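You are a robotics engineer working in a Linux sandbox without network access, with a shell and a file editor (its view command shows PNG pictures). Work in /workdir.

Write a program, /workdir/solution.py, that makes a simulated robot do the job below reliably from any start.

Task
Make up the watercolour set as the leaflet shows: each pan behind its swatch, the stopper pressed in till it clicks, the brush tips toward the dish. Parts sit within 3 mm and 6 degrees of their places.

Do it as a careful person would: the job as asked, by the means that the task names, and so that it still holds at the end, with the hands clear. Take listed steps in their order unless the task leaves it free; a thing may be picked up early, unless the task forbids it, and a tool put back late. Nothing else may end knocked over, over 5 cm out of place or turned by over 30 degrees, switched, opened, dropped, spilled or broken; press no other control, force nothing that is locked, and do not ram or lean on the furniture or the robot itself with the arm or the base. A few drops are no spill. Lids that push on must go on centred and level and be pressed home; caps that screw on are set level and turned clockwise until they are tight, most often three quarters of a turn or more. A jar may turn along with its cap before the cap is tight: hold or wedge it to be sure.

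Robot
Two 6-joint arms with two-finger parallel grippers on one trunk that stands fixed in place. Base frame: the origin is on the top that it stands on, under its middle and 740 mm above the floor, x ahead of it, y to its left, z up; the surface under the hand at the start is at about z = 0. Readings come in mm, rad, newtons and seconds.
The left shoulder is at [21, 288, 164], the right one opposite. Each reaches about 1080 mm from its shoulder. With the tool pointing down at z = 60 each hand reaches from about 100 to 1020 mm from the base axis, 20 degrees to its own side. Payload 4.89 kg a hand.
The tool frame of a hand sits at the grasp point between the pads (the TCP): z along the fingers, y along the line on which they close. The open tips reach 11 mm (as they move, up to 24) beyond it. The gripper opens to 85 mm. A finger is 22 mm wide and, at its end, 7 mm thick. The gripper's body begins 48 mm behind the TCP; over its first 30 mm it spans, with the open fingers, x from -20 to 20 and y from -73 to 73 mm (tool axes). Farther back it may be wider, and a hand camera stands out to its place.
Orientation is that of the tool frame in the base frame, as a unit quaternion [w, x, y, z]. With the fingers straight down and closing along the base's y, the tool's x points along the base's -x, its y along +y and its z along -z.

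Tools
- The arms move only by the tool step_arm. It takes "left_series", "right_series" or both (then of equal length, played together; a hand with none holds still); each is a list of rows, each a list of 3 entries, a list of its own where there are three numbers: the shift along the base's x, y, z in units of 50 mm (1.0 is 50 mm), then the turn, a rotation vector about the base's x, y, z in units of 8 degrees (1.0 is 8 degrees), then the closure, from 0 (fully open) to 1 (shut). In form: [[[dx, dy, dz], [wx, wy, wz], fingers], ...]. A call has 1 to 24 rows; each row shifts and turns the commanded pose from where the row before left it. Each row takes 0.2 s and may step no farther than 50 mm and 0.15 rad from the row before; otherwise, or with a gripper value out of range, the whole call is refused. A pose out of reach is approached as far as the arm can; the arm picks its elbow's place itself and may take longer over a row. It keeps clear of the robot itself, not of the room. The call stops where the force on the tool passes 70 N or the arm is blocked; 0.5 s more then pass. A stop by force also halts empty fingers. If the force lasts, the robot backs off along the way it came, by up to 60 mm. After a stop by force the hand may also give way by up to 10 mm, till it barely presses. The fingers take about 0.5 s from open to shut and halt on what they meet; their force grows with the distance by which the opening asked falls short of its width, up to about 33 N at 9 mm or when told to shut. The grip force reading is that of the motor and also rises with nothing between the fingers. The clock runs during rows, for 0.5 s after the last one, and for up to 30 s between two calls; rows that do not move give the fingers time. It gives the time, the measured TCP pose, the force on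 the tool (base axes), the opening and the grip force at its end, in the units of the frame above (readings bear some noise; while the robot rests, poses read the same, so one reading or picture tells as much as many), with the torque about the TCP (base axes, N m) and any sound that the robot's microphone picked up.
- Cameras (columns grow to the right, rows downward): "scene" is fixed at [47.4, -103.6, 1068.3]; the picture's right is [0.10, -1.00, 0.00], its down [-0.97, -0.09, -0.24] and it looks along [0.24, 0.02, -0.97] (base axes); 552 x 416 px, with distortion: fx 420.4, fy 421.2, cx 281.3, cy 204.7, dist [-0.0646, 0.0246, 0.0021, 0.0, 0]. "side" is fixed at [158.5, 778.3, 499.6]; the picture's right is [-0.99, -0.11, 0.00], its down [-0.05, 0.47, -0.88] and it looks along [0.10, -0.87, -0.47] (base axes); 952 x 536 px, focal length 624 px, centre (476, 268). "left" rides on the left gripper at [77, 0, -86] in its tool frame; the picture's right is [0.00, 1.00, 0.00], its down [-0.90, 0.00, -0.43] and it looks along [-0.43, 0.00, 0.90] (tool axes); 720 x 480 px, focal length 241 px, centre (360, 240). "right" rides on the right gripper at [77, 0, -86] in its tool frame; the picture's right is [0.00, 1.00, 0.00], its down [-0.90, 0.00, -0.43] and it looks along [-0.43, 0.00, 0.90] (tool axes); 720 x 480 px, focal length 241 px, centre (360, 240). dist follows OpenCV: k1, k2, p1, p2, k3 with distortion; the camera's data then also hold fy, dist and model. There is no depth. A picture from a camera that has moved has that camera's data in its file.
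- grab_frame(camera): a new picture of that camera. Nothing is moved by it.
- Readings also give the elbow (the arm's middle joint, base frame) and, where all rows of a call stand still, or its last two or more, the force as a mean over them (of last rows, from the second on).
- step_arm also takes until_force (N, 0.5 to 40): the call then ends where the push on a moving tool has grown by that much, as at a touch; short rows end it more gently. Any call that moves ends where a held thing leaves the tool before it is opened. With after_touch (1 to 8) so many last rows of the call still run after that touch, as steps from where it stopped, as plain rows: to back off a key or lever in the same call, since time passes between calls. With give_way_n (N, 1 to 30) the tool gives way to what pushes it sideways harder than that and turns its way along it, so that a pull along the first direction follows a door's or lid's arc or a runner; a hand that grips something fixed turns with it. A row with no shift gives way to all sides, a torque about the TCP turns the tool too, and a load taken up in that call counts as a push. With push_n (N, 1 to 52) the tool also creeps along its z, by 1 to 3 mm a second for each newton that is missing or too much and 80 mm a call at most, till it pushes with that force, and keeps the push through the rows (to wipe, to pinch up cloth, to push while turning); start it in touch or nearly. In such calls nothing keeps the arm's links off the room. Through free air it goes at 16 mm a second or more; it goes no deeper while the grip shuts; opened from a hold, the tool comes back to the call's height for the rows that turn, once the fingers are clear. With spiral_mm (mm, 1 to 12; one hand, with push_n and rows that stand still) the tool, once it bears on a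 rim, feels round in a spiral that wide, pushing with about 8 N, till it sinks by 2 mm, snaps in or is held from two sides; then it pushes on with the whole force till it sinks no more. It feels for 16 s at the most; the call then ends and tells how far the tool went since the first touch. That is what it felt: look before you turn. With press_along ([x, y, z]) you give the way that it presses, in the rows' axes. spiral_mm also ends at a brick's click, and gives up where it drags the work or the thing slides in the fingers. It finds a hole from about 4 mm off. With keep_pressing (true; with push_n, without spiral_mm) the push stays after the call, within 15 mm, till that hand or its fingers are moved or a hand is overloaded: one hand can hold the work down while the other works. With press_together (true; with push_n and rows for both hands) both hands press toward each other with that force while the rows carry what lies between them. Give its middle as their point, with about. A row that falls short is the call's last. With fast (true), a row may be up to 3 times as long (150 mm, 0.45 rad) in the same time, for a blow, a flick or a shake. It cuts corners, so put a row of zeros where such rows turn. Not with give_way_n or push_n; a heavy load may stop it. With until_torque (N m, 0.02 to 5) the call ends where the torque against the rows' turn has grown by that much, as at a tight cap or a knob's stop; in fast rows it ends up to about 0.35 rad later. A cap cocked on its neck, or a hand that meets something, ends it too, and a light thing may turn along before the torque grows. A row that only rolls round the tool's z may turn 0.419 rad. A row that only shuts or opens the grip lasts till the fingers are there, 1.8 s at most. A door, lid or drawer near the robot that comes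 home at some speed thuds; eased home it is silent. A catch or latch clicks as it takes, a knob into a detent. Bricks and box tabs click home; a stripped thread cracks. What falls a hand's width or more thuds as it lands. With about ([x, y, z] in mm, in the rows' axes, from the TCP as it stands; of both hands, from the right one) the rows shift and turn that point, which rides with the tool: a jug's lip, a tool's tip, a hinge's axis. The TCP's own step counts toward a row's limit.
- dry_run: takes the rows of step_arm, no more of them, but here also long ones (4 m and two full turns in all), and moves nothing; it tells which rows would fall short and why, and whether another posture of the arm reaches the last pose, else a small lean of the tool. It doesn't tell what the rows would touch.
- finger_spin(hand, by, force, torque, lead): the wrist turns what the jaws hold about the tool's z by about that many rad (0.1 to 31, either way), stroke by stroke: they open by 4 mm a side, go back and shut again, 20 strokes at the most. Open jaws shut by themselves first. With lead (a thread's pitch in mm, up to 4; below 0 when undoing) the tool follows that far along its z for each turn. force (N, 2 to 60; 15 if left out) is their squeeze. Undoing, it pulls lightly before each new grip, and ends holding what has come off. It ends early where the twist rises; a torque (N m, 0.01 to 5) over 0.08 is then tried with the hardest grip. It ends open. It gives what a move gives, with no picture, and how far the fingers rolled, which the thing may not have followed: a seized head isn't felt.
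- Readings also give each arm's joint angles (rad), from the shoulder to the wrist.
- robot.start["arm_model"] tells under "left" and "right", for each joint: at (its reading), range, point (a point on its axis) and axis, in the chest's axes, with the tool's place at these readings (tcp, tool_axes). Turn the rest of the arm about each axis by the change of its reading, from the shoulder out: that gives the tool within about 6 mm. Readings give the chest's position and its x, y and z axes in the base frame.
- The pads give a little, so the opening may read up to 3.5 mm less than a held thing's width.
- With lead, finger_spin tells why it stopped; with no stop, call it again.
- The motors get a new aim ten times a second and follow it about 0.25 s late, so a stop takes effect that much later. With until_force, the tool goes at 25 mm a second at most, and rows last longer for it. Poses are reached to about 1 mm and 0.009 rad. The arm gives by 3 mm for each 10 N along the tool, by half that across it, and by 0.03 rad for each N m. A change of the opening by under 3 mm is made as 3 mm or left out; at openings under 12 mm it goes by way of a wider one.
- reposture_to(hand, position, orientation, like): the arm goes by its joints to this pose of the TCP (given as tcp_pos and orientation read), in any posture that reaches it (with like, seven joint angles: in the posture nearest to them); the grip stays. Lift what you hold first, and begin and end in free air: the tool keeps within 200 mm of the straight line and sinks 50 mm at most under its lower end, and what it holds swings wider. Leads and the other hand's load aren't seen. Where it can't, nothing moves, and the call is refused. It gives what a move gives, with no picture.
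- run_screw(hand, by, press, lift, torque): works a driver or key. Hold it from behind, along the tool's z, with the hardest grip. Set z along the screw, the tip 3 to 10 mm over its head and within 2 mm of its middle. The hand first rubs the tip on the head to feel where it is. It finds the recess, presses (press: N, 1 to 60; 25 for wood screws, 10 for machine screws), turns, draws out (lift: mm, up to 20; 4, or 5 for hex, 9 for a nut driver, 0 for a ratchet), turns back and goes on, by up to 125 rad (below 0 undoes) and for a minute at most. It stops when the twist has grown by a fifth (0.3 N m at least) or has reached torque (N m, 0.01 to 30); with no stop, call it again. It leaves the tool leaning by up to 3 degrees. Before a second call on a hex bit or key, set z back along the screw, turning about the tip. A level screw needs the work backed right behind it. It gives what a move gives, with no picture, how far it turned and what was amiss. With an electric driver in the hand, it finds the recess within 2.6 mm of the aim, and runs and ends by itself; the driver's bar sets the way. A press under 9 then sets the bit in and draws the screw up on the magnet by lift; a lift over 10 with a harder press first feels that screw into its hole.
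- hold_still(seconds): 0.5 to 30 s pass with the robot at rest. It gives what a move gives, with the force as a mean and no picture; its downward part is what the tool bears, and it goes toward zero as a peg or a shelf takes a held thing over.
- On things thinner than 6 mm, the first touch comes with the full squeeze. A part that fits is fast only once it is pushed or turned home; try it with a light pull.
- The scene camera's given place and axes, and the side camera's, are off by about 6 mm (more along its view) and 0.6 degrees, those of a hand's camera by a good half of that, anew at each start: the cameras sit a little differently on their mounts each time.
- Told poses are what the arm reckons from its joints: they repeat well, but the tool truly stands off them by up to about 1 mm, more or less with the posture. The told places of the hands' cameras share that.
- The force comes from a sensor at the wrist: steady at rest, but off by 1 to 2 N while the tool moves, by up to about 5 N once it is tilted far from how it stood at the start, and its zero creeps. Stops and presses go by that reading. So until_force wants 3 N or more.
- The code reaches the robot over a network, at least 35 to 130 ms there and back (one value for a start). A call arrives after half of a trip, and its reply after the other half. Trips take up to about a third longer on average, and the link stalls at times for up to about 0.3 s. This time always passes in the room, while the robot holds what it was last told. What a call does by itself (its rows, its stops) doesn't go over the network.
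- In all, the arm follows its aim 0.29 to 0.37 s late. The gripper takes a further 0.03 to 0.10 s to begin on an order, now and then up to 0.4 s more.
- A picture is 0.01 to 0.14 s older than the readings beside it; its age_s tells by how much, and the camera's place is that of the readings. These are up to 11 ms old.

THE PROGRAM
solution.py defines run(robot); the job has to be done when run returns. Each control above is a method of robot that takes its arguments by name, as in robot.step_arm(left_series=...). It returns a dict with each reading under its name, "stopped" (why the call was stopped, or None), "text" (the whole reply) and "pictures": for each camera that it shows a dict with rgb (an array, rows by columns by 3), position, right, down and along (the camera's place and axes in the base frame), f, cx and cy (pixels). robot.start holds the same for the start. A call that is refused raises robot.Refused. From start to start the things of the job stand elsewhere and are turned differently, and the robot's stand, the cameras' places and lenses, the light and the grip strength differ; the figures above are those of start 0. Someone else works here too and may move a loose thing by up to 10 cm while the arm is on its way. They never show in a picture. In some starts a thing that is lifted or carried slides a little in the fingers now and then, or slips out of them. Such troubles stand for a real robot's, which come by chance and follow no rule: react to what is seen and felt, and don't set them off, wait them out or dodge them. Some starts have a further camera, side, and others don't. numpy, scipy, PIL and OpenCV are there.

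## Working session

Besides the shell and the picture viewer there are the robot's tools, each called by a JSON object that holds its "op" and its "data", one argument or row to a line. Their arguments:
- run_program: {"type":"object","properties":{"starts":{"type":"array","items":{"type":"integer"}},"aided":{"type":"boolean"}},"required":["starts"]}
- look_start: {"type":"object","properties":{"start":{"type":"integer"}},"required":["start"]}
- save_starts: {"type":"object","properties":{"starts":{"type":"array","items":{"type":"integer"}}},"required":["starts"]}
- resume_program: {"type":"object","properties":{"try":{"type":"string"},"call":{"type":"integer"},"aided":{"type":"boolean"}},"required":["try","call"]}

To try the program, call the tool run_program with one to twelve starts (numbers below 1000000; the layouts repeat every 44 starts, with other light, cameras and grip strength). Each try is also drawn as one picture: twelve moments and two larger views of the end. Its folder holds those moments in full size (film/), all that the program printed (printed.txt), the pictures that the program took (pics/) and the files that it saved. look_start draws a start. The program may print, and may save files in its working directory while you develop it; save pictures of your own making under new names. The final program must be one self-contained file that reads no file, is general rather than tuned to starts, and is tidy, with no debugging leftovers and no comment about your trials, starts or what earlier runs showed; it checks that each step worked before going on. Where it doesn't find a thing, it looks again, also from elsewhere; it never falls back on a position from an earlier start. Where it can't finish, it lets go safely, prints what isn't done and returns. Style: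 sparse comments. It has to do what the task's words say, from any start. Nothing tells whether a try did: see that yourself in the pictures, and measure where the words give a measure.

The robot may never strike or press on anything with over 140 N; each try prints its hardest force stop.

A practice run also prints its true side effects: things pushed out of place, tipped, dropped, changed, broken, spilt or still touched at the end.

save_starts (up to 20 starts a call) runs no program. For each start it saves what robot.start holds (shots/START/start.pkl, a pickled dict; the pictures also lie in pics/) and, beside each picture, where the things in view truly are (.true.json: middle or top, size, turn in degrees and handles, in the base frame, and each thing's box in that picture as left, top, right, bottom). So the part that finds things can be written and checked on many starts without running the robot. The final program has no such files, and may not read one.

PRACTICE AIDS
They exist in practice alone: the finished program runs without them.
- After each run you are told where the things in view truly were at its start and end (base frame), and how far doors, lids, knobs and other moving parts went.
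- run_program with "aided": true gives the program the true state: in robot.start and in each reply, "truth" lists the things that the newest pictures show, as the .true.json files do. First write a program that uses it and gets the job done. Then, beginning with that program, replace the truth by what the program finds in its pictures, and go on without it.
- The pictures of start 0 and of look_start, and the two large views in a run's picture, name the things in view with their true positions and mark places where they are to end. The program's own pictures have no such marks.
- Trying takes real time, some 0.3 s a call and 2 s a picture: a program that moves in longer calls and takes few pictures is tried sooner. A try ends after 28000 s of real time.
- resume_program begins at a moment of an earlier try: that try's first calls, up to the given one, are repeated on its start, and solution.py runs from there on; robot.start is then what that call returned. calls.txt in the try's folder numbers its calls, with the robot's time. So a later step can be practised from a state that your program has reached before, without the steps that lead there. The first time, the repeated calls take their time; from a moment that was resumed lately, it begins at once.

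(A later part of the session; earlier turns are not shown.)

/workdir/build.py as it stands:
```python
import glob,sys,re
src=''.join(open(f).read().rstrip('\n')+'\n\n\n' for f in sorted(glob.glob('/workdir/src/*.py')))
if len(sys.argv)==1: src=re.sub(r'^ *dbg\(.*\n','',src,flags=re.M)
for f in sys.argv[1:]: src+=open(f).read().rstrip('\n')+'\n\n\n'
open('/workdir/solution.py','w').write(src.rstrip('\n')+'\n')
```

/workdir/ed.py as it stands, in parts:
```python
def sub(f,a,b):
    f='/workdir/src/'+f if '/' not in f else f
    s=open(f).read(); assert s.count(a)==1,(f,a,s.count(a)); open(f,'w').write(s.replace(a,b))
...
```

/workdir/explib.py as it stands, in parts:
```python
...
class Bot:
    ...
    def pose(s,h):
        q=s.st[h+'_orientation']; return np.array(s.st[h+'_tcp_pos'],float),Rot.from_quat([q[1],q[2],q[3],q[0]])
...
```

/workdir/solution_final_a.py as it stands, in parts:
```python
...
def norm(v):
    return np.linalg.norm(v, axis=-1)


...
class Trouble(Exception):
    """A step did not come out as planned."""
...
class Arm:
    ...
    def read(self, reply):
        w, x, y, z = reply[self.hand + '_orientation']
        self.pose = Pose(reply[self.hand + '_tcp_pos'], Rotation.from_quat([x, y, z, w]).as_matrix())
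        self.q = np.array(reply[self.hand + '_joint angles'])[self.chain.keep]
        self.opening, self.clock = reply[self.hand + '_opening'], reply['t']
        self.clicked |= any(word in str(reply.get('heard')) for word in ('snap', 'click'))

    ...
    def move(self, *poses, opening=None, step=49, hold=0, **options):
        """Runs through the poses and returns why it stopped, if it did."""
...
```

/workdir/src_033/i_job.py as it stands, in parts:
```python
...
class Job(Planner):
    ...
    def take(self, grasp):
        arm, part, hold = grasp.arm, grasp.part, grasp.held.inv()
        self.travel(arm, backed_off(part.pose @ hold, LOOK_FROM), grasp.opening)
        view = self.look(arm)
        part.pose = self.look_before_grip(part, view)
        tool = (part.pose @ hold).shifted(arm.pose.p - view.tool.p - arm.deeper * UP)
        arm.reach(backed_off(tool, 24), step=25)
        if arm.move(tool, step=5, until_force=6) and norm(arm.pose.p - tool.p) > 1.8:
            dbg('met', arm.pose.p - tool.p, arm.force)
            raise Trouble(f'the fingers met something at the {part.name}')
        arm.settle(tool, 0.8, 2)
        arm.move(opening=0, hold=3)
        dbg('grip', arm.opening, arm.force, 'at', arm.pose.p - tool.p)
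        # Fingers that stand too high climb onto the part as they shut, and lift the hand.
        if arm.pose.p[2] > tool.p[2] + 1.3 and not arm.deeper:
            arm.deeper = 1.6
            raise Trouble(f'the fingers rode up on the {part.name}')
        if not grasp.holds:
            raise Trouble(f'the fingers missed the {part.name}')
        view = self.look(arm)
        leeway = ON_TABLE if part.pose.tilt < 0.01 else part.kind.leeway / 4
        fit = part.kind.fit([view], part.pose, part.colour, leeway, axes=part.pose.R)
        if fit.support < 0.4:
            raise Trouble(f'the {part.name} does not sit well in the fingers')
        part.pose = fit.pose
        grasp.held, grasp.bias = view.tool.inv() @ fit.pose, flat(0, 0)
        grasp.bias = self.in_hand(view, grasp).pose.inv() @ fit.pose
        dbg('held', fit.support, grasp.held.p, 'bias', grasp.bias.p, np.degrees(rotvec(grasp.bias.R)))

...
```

View /workdir/runs/034_start20026/film.png

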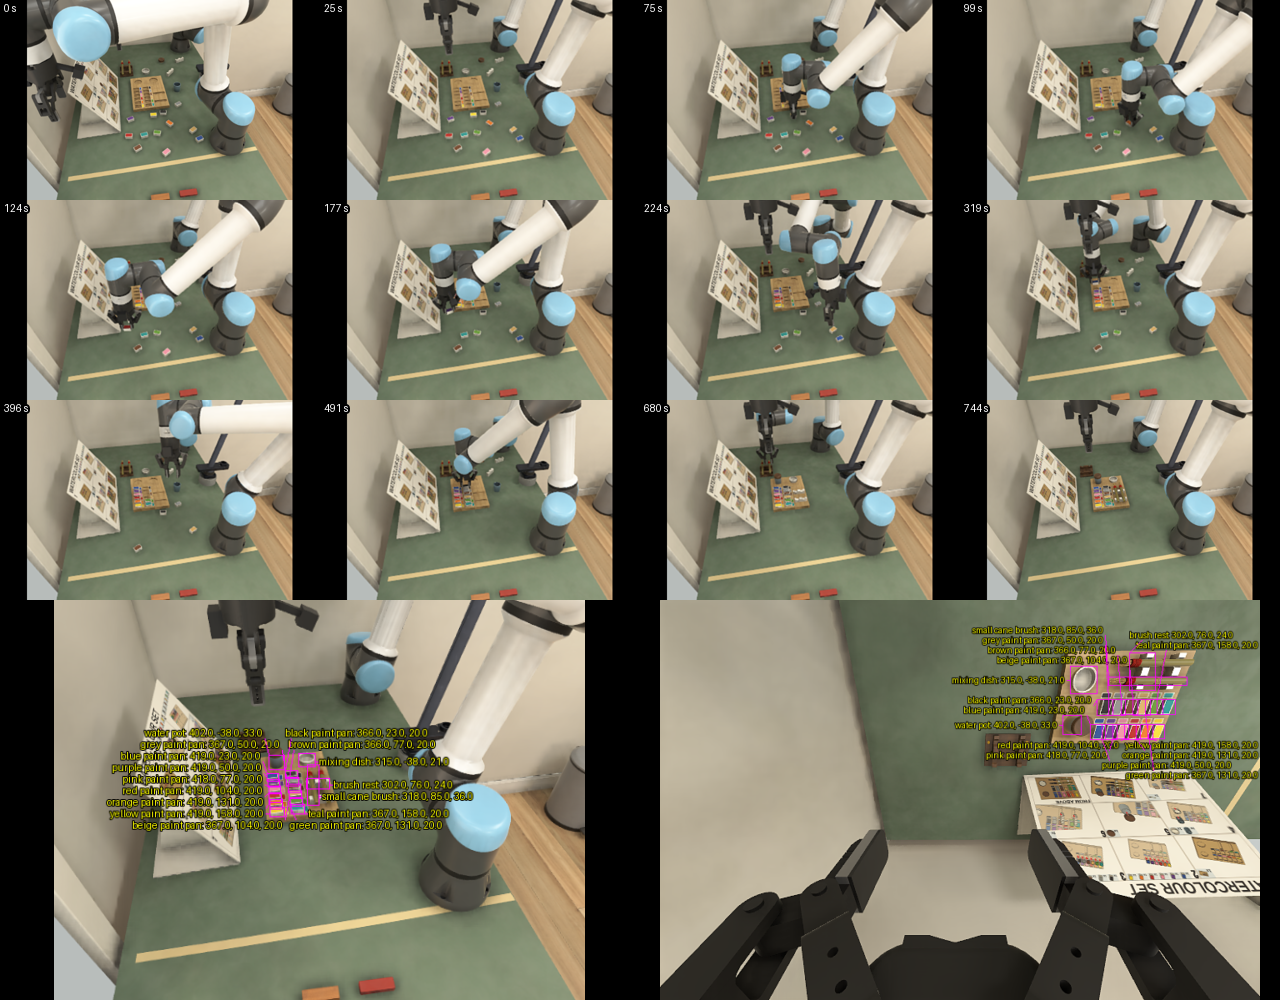

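```bash
cd /workdir && ls runs/034_start20026 runs/034_start20026/film && cat runs/034_start20026/printed.txt | head; ls runs/034_start20026/pics | tail -5
```

```text
runs/034_start20026:
calls.txt
film
film.png
pics
printed.txt
solution.py

runs/034_start20026/film:
00_0s.png
01_25s.png
02_75s.png
03_99s.png
04_124s.png
05_177s.png
06_224s.png
07_319s.png
08_396s.png
09_491s.png
10_680s.png
11_744s.png
blue pan: the fingers met something at the blue pan
The set is made up.
660_right.png
663_right.json
663_right.png
666_right.json
666_right.png
```

```bash
cd /workdir && cat > endsheet.py <<'E'
import sys,glob,json,re,numpy as np,cv2
run=sys.argv[1]
tiles=[]
for d in sorted(glob.glob(f'runs/{run}_start*'),key=lambda d:int(d.split('start')[1])):
    ps=sorted(glob.glob(d+'/pics/*_left.png')+glob.glob(d+'/pics/*_right.png'),key=lambda p:int(p.split('/')[-1].split('_')[0]))
    im=cv2.imread(ps[-1])
    t=cv2.resize(im[100:380,170:550],(475,350),interpolation=cv2.INTER_CUBIC)
    snaps=len(re.findall(r'snap',open(d+'/calls.txt').read()))
    cv2.putText(t,d.split('start')[1],(5,20),0,0.7,(0,0,255),2)
    tiles.append(t)
while len(tiles)%4: tiles.append(np.zeros_like(tiles[0]))
cv2.imwrite('v/a.png',np.vstack([np.hstack(tiles[i:i+4]) for i in range(0,len(tiles),4)]))
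E
python endsheet.py 034; head -5 runs/034_start20026/calls.txt; grep -c . runs/034_start20026/calls.txt; grep -i "snap\|click" runs/034_start*/calls.txt | head
```

```text
1 1.4 s step_arm
2 1.5 s dry_run
3 3.8 s step_arm
4 3.9 s dry_run
5 4.9 s step_arm
620
```

View /workdir/v/a.png

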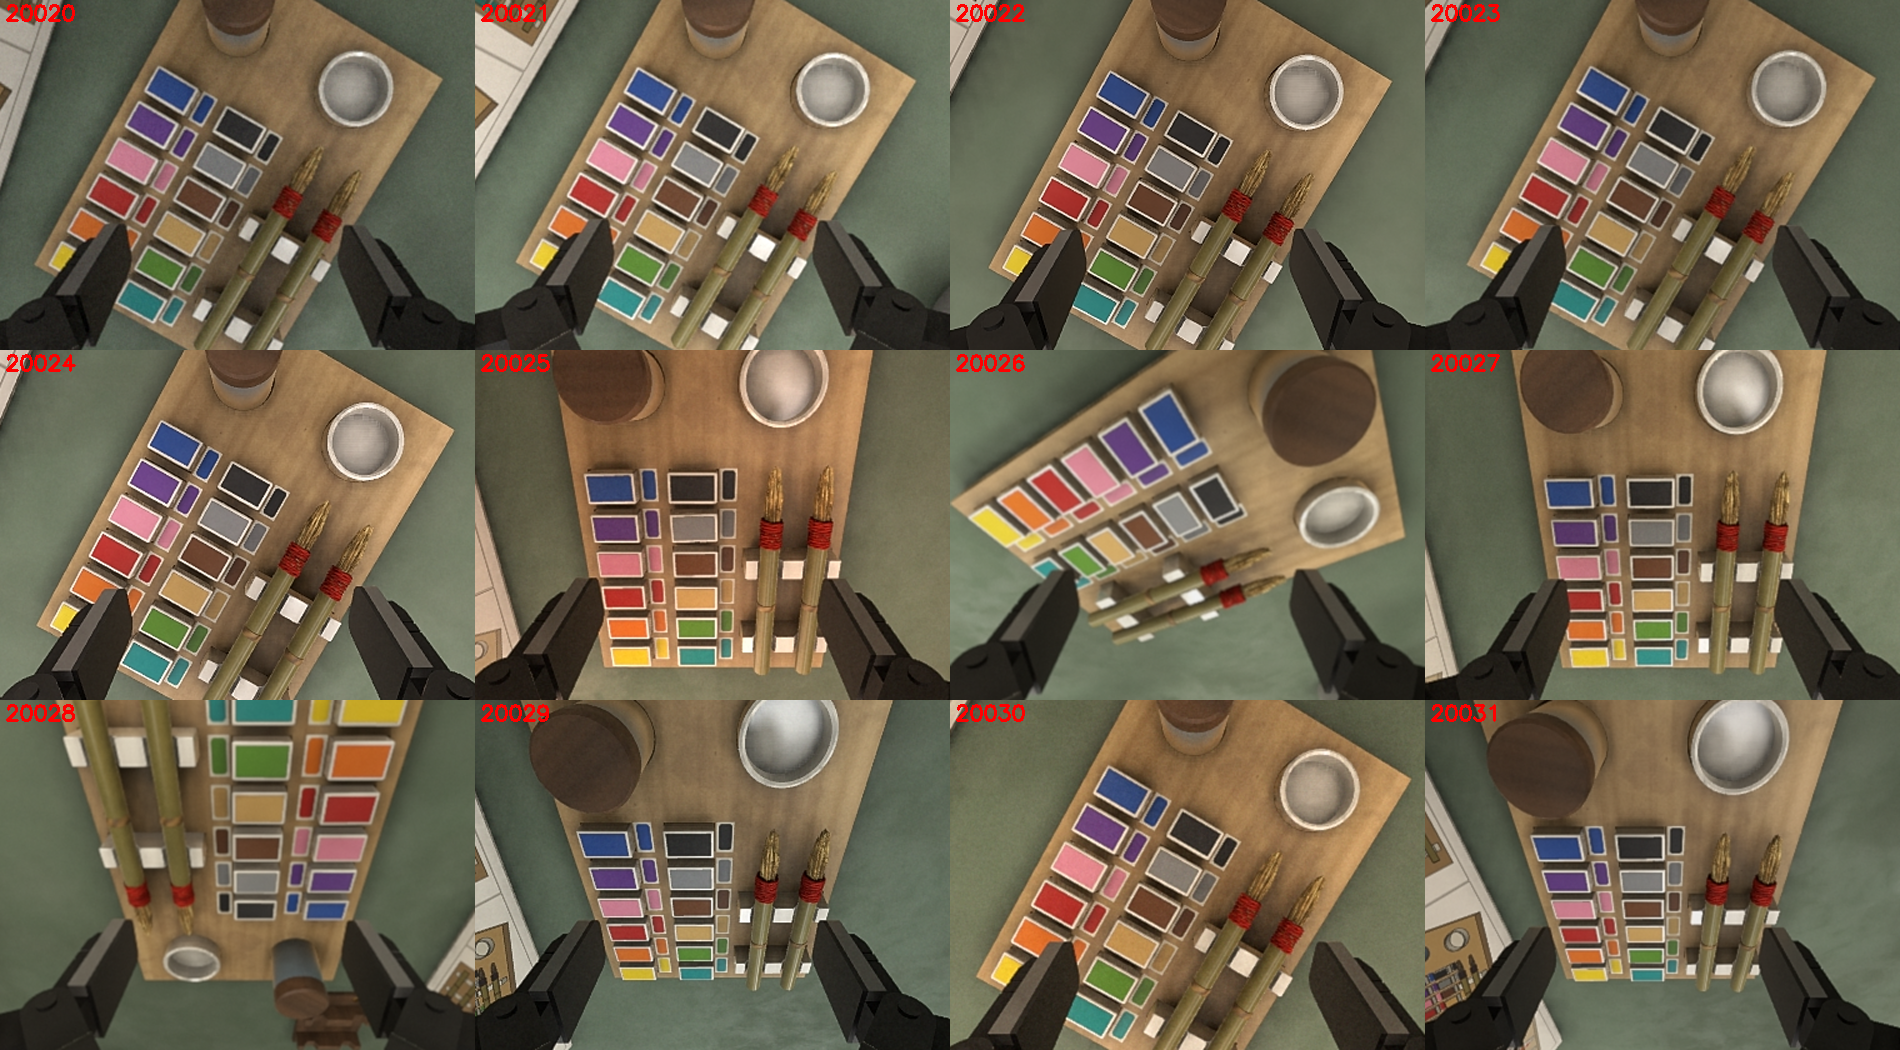

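```bash
cd /workdir && for s in 9025 9026; do grep -n -B6 -A4 "met something" runs/033_start$s/printed.txt | cut -c1-330; done; cat xdbg.py
```

```text
62-  down 0 aim [0. 0.] end [ 0.04  0.24 -0.07] [-0.81 -1.8   5.9 ] [ 0.13  0.03 -0.01]
63-[v31]   tray 0.99 440 [-0.1   0.08 -0.03] -0.01
64-seated purple pan 1.0 50 [ 0.25  0.29 -0.  ] 0.3
65-[s5] plan blue pan ('right', 0, 12) 1 44.0 69.0 True
66-[v32] pre blue pan 1.0 50 [-0.18 -0.1  -0.  ]
67-met [ 0.77 -5.49 25.18] [ 0.7  0.7 -0.1]
68:blue pan: the fingers met something at the blue pan
69-[v33] [v34] stock blue pan [124.4  325.15  -0.  ] 97.92 0.0 1.0 -0.08
70-stock beige pan [215.26 357.68  -0.  ] 106.69 0.0 1.0 0.0
71-stock black pan [198.84 289.11  -0.  ] 86.14 0.0 1.0 -0.02
72-[s6] plan blue pan ('right', 0, 22) 1 44.0 236.4 True
68-  down 0 aim [0. 0.] end [ 0.29 -0.06  0.33] [-0.8  0.3  1.9] [-0.03 -0.11 -0.01]
69-[v33]   tray 0.98 455 [-0.11  0.19 -0.19] -0.03
70-seated purple pan 1.0 50 [ 0.47 -0.16 -0.  ] -0.18
71-[s5] plan blue pan ('left', 180, -48) 0 44.0 215.6 True
72-[v34] pre blue pan 1.0 50 [-0.05 -0.66  0.  ]
73-met [ 0.45 -3.03  2.52] [-1.2  0.   0.4]
74:blue pan: the fingers met something at the blue pan
75-[v35] [v36] stock blue pan [176.86 394.54   0.  ] 106.59 0.0 1.0 -0.05
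76-stock beige pan [190.35 342.86   0.  ] 119.58 0.0 1.0 0.02
77-[s6] dry right hand would fall short: row 9, 10, 11, 12, 13, 14 (row 9: the arm would meet the other arm; short by 19.0
78-dry right hand would fall short: row 11, 12, 13, 14, 15, 16 (row 11: the arm would meet the other arm; short by 20
import pickle as _pk
np.set_printoptions(suppress=True,linewidth=200,precision=2)
_N=[0,0]
def dbg(*a):
    if a: print(*[round(float(x),2) if isinstance(x,(float,np.floating)) else x for x in a])
def _picture(self,links,leaflet):
    picture=self.robot.grab_frame(camera=self.hand)['pictures'][self.hand]
    op=self.opening+PAD_GIVE*(self.asked==0)
    view=View(picture,self.hand,self.mount,op,links,self.gain,leaflet)
    p=dict(picture); p['rgb']=cv2.imencode('.png',p['rgb'],[cv2.IMWRITE_PNG_COMPRESSION,1])[1]
    _pk.dump((p,self.hand,self.mount,op,links.astype(np.float32),self.gain,None if leaflet is None else (leaflet.p,leaflet.R)),open(f'v{_N[0]:03d}.pkl','wb'))
    print(f'[v{_N[0]}]',end=' '); _N[0]+=1
    self.gain=view.gain
    return view
Arm.picture=_picture
def _P(p): return None if p is None else (p.p,p.R)
def _snap(J):
    r=J.room
    _pk.dump(dict(start={k:v for k,v in J.arms[0].robot.start.items() if k!='pictures'},tray=_P(r.tray),leaflet=_P(r.leaflet),far=r.far,right=r.right,stand=r.stand,
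      parts=[(_P(p.pose),p.placed,p.colour) for p in r.parts],lies=[([p.kind.upright]+p.kind.upright.fallen).index(p.kind) for p in r.parts],arms=[(a.q,_P(a.pose),a.opening,a.parked,a.mount,a.gain) for a in J.arms],active=J.arms.index(J.active)),open(f's{_N[1]:03d}.pkl','wb'))
    print(f'[s{_N[1]}]',end=' '); _N[1]+=1
_plan=Job.plan
def _plan2(self,*a,**k):
    _snap(self); return _plan(self,*a,**k)
Job.plan=_plan2
_read=Arm.read
def _read2(self,reply):
    _read(self,reply); self.force=np.array(reply[self.hand+'_contact_force']); self.moment=np.array(reply[self.hand+'_moment'])
    for k in reply:
        if 'sound' in k or 'hear' in k: print('SOUND',k,reply[k])
    if reply['stopped'] and 'as much as was asked' not in reply['stopped']: print('STOP',reply['t'],self.pose.p,reply['stopped'][:200])
Arm.read=_read2
_run=run
def run(robot):
    try: _run(robot)
    finally: print('\n'+' '*2600+'\nend')
```

```bash
cd /workdir && python - <<'E'
from ed import sub
sub('src/i_job.py',"""        if arm.move(tool, step=5, until_force=6) and norm(arm.pose.p - tool.p) > 1.8:
            dbg('met', arm.pose.p - tool.p, arm.force)
            raise Trouble(f'the fingers met something at the {part.name}')
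""","""        stopped = arm.move(tool, step=5, until_force=6)
        if stopped and norm(arm.pose.p - tool.p) > 1.8:
            dbg('met', arm.pose.p - tool.p, arm.force)
            raise Trouble(f'the fingers did not get down to the {part.name}: {stopped}')
""")
E
grep -n "did not get down" -B3 src/i_job.py
python - <<'E'
import glob,cv2,numpy as np
d='/workdir/runs/034_start20031'
ps=sorted(glob.glob(d+'/pics/*_left.png')+glob.glob(d+'/pics/*_right.png'),key=lambda p:int(p.split('/')[-1].split('_')[0]))
print(len(ps),[p.split('/')[-1] for p in ps[20:40]])
t=[]
for p in ps[24:36]:
    im=cv2.resize(cv2.imread(p),(480,320),interpolation=cv2.INTER_AREA); cv2.putText(im,p.split('/')[-1],(5,20),0,0.7,(0,0,255),2); t.append(im)
cv2.imwrite('/workdir/v/a.png',np.vstack([np.hstack(t[i:i+4]) for i in range(0,12,4)]))
E
```

```text
153-        stopped = arm.move(tool, step=5, until_force=6)
154-        if stopped and norm(arm.pose.p - tool.p) > 1.8:
155-            dbg('met', arm.pose.p - tool.p, arm.force)
156:            raise Trouble(f'the fingers did not get down to the {part.name}: {stopped}')
100 ['100_left.png', '106_left.png', '111_left.png', '117_left.png', '124_left.png', '132_left.png', '138_left.png', '149_left.png', '152_left.png', '158_left.png', '164_left.png', '170_left.png', '176_left.png', '181_left.png', '187_left.png', '193_left.png', '201_left.png', '211_right.png', '216_right.png', '224_right.png']
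```

View /workdir/v/a.png

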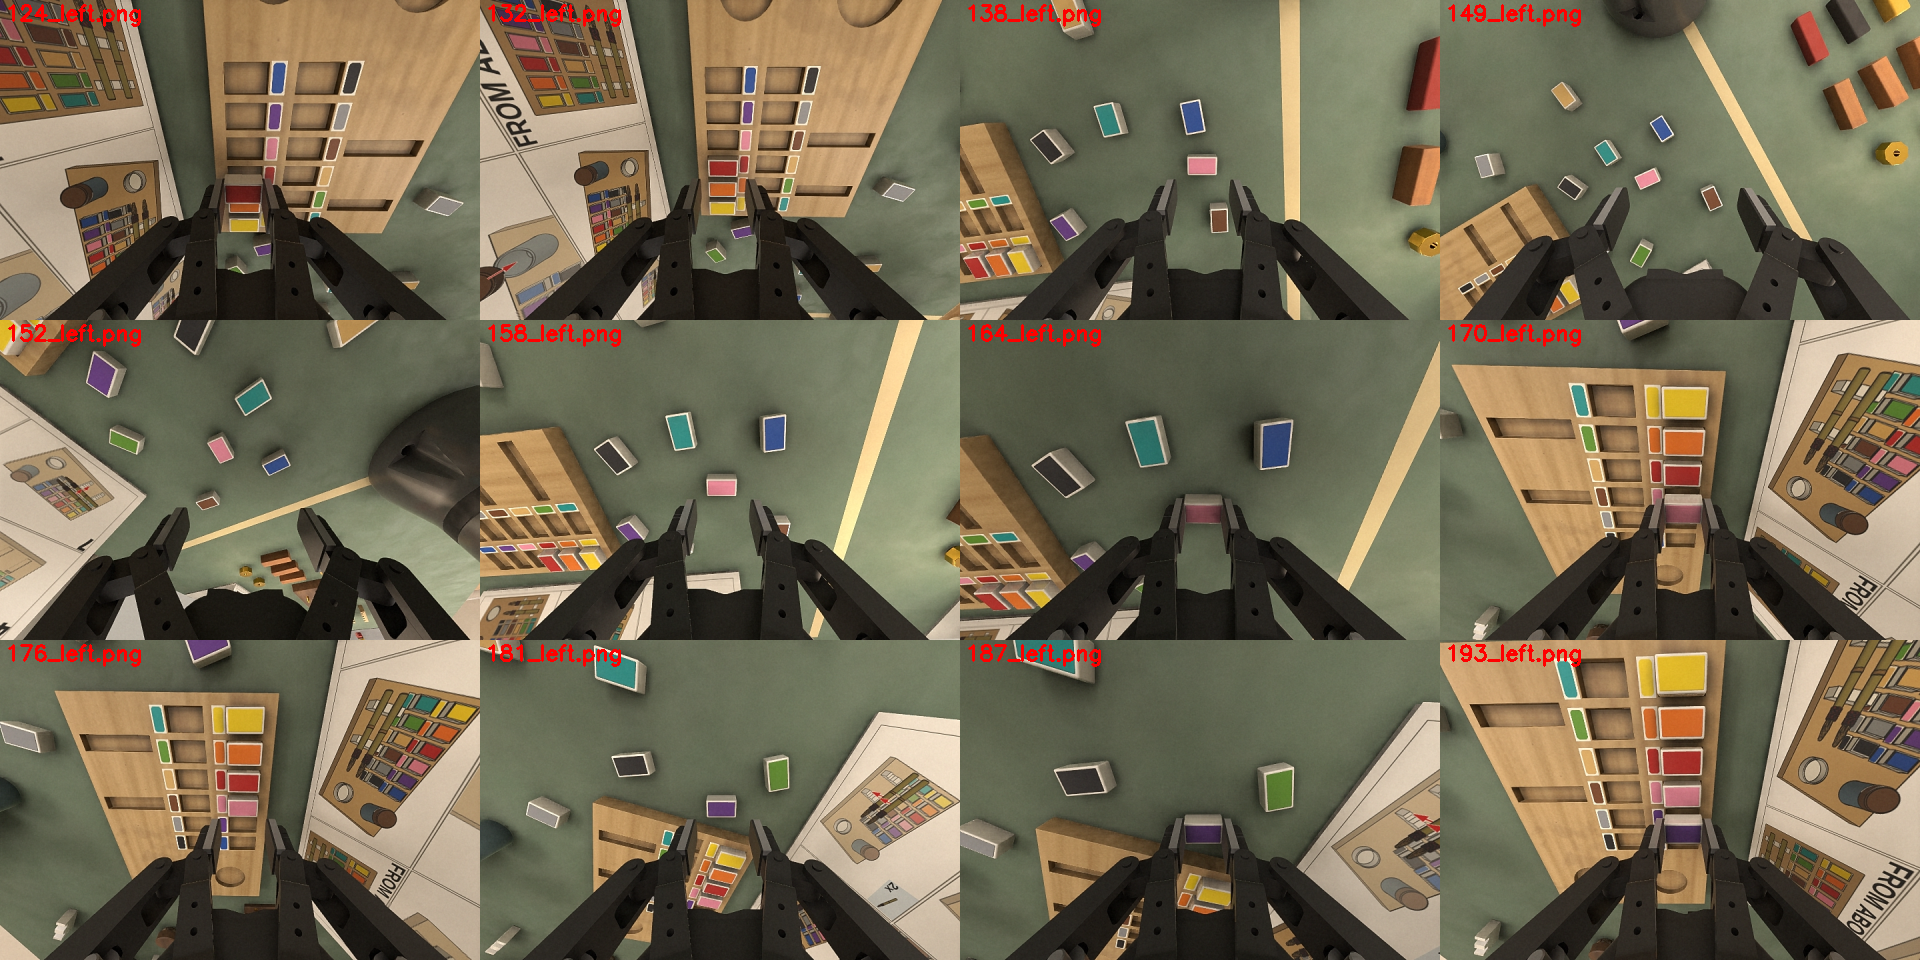

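```bash
cd /workdir && python build.py && cp solution.py solution_final_b.py && rm -rf src_035 && cp -r src src_035 && diff solution_final_a.py solution_final_b.py; python -c "import solution"; df -h . | tail -1
```

```text
1655,1656c1655,1657
<         if arm.move(tool, step=5, until_force=6) and norm(arm.pose.p - tool.p) > 1.8:
<             raise Trouble(f'the fingers met something at the {part.name}')
---
>         stopped = arm.move(tool, step=5, until_force=6)
>         if stopped and norm(arm.pose.p - tool.p) > 1.8:
>             raise Trouble(f'the fingers did not get down to the {part.name}: {stopped}')
/dev/vda        252G   19G   63G  23% /
```

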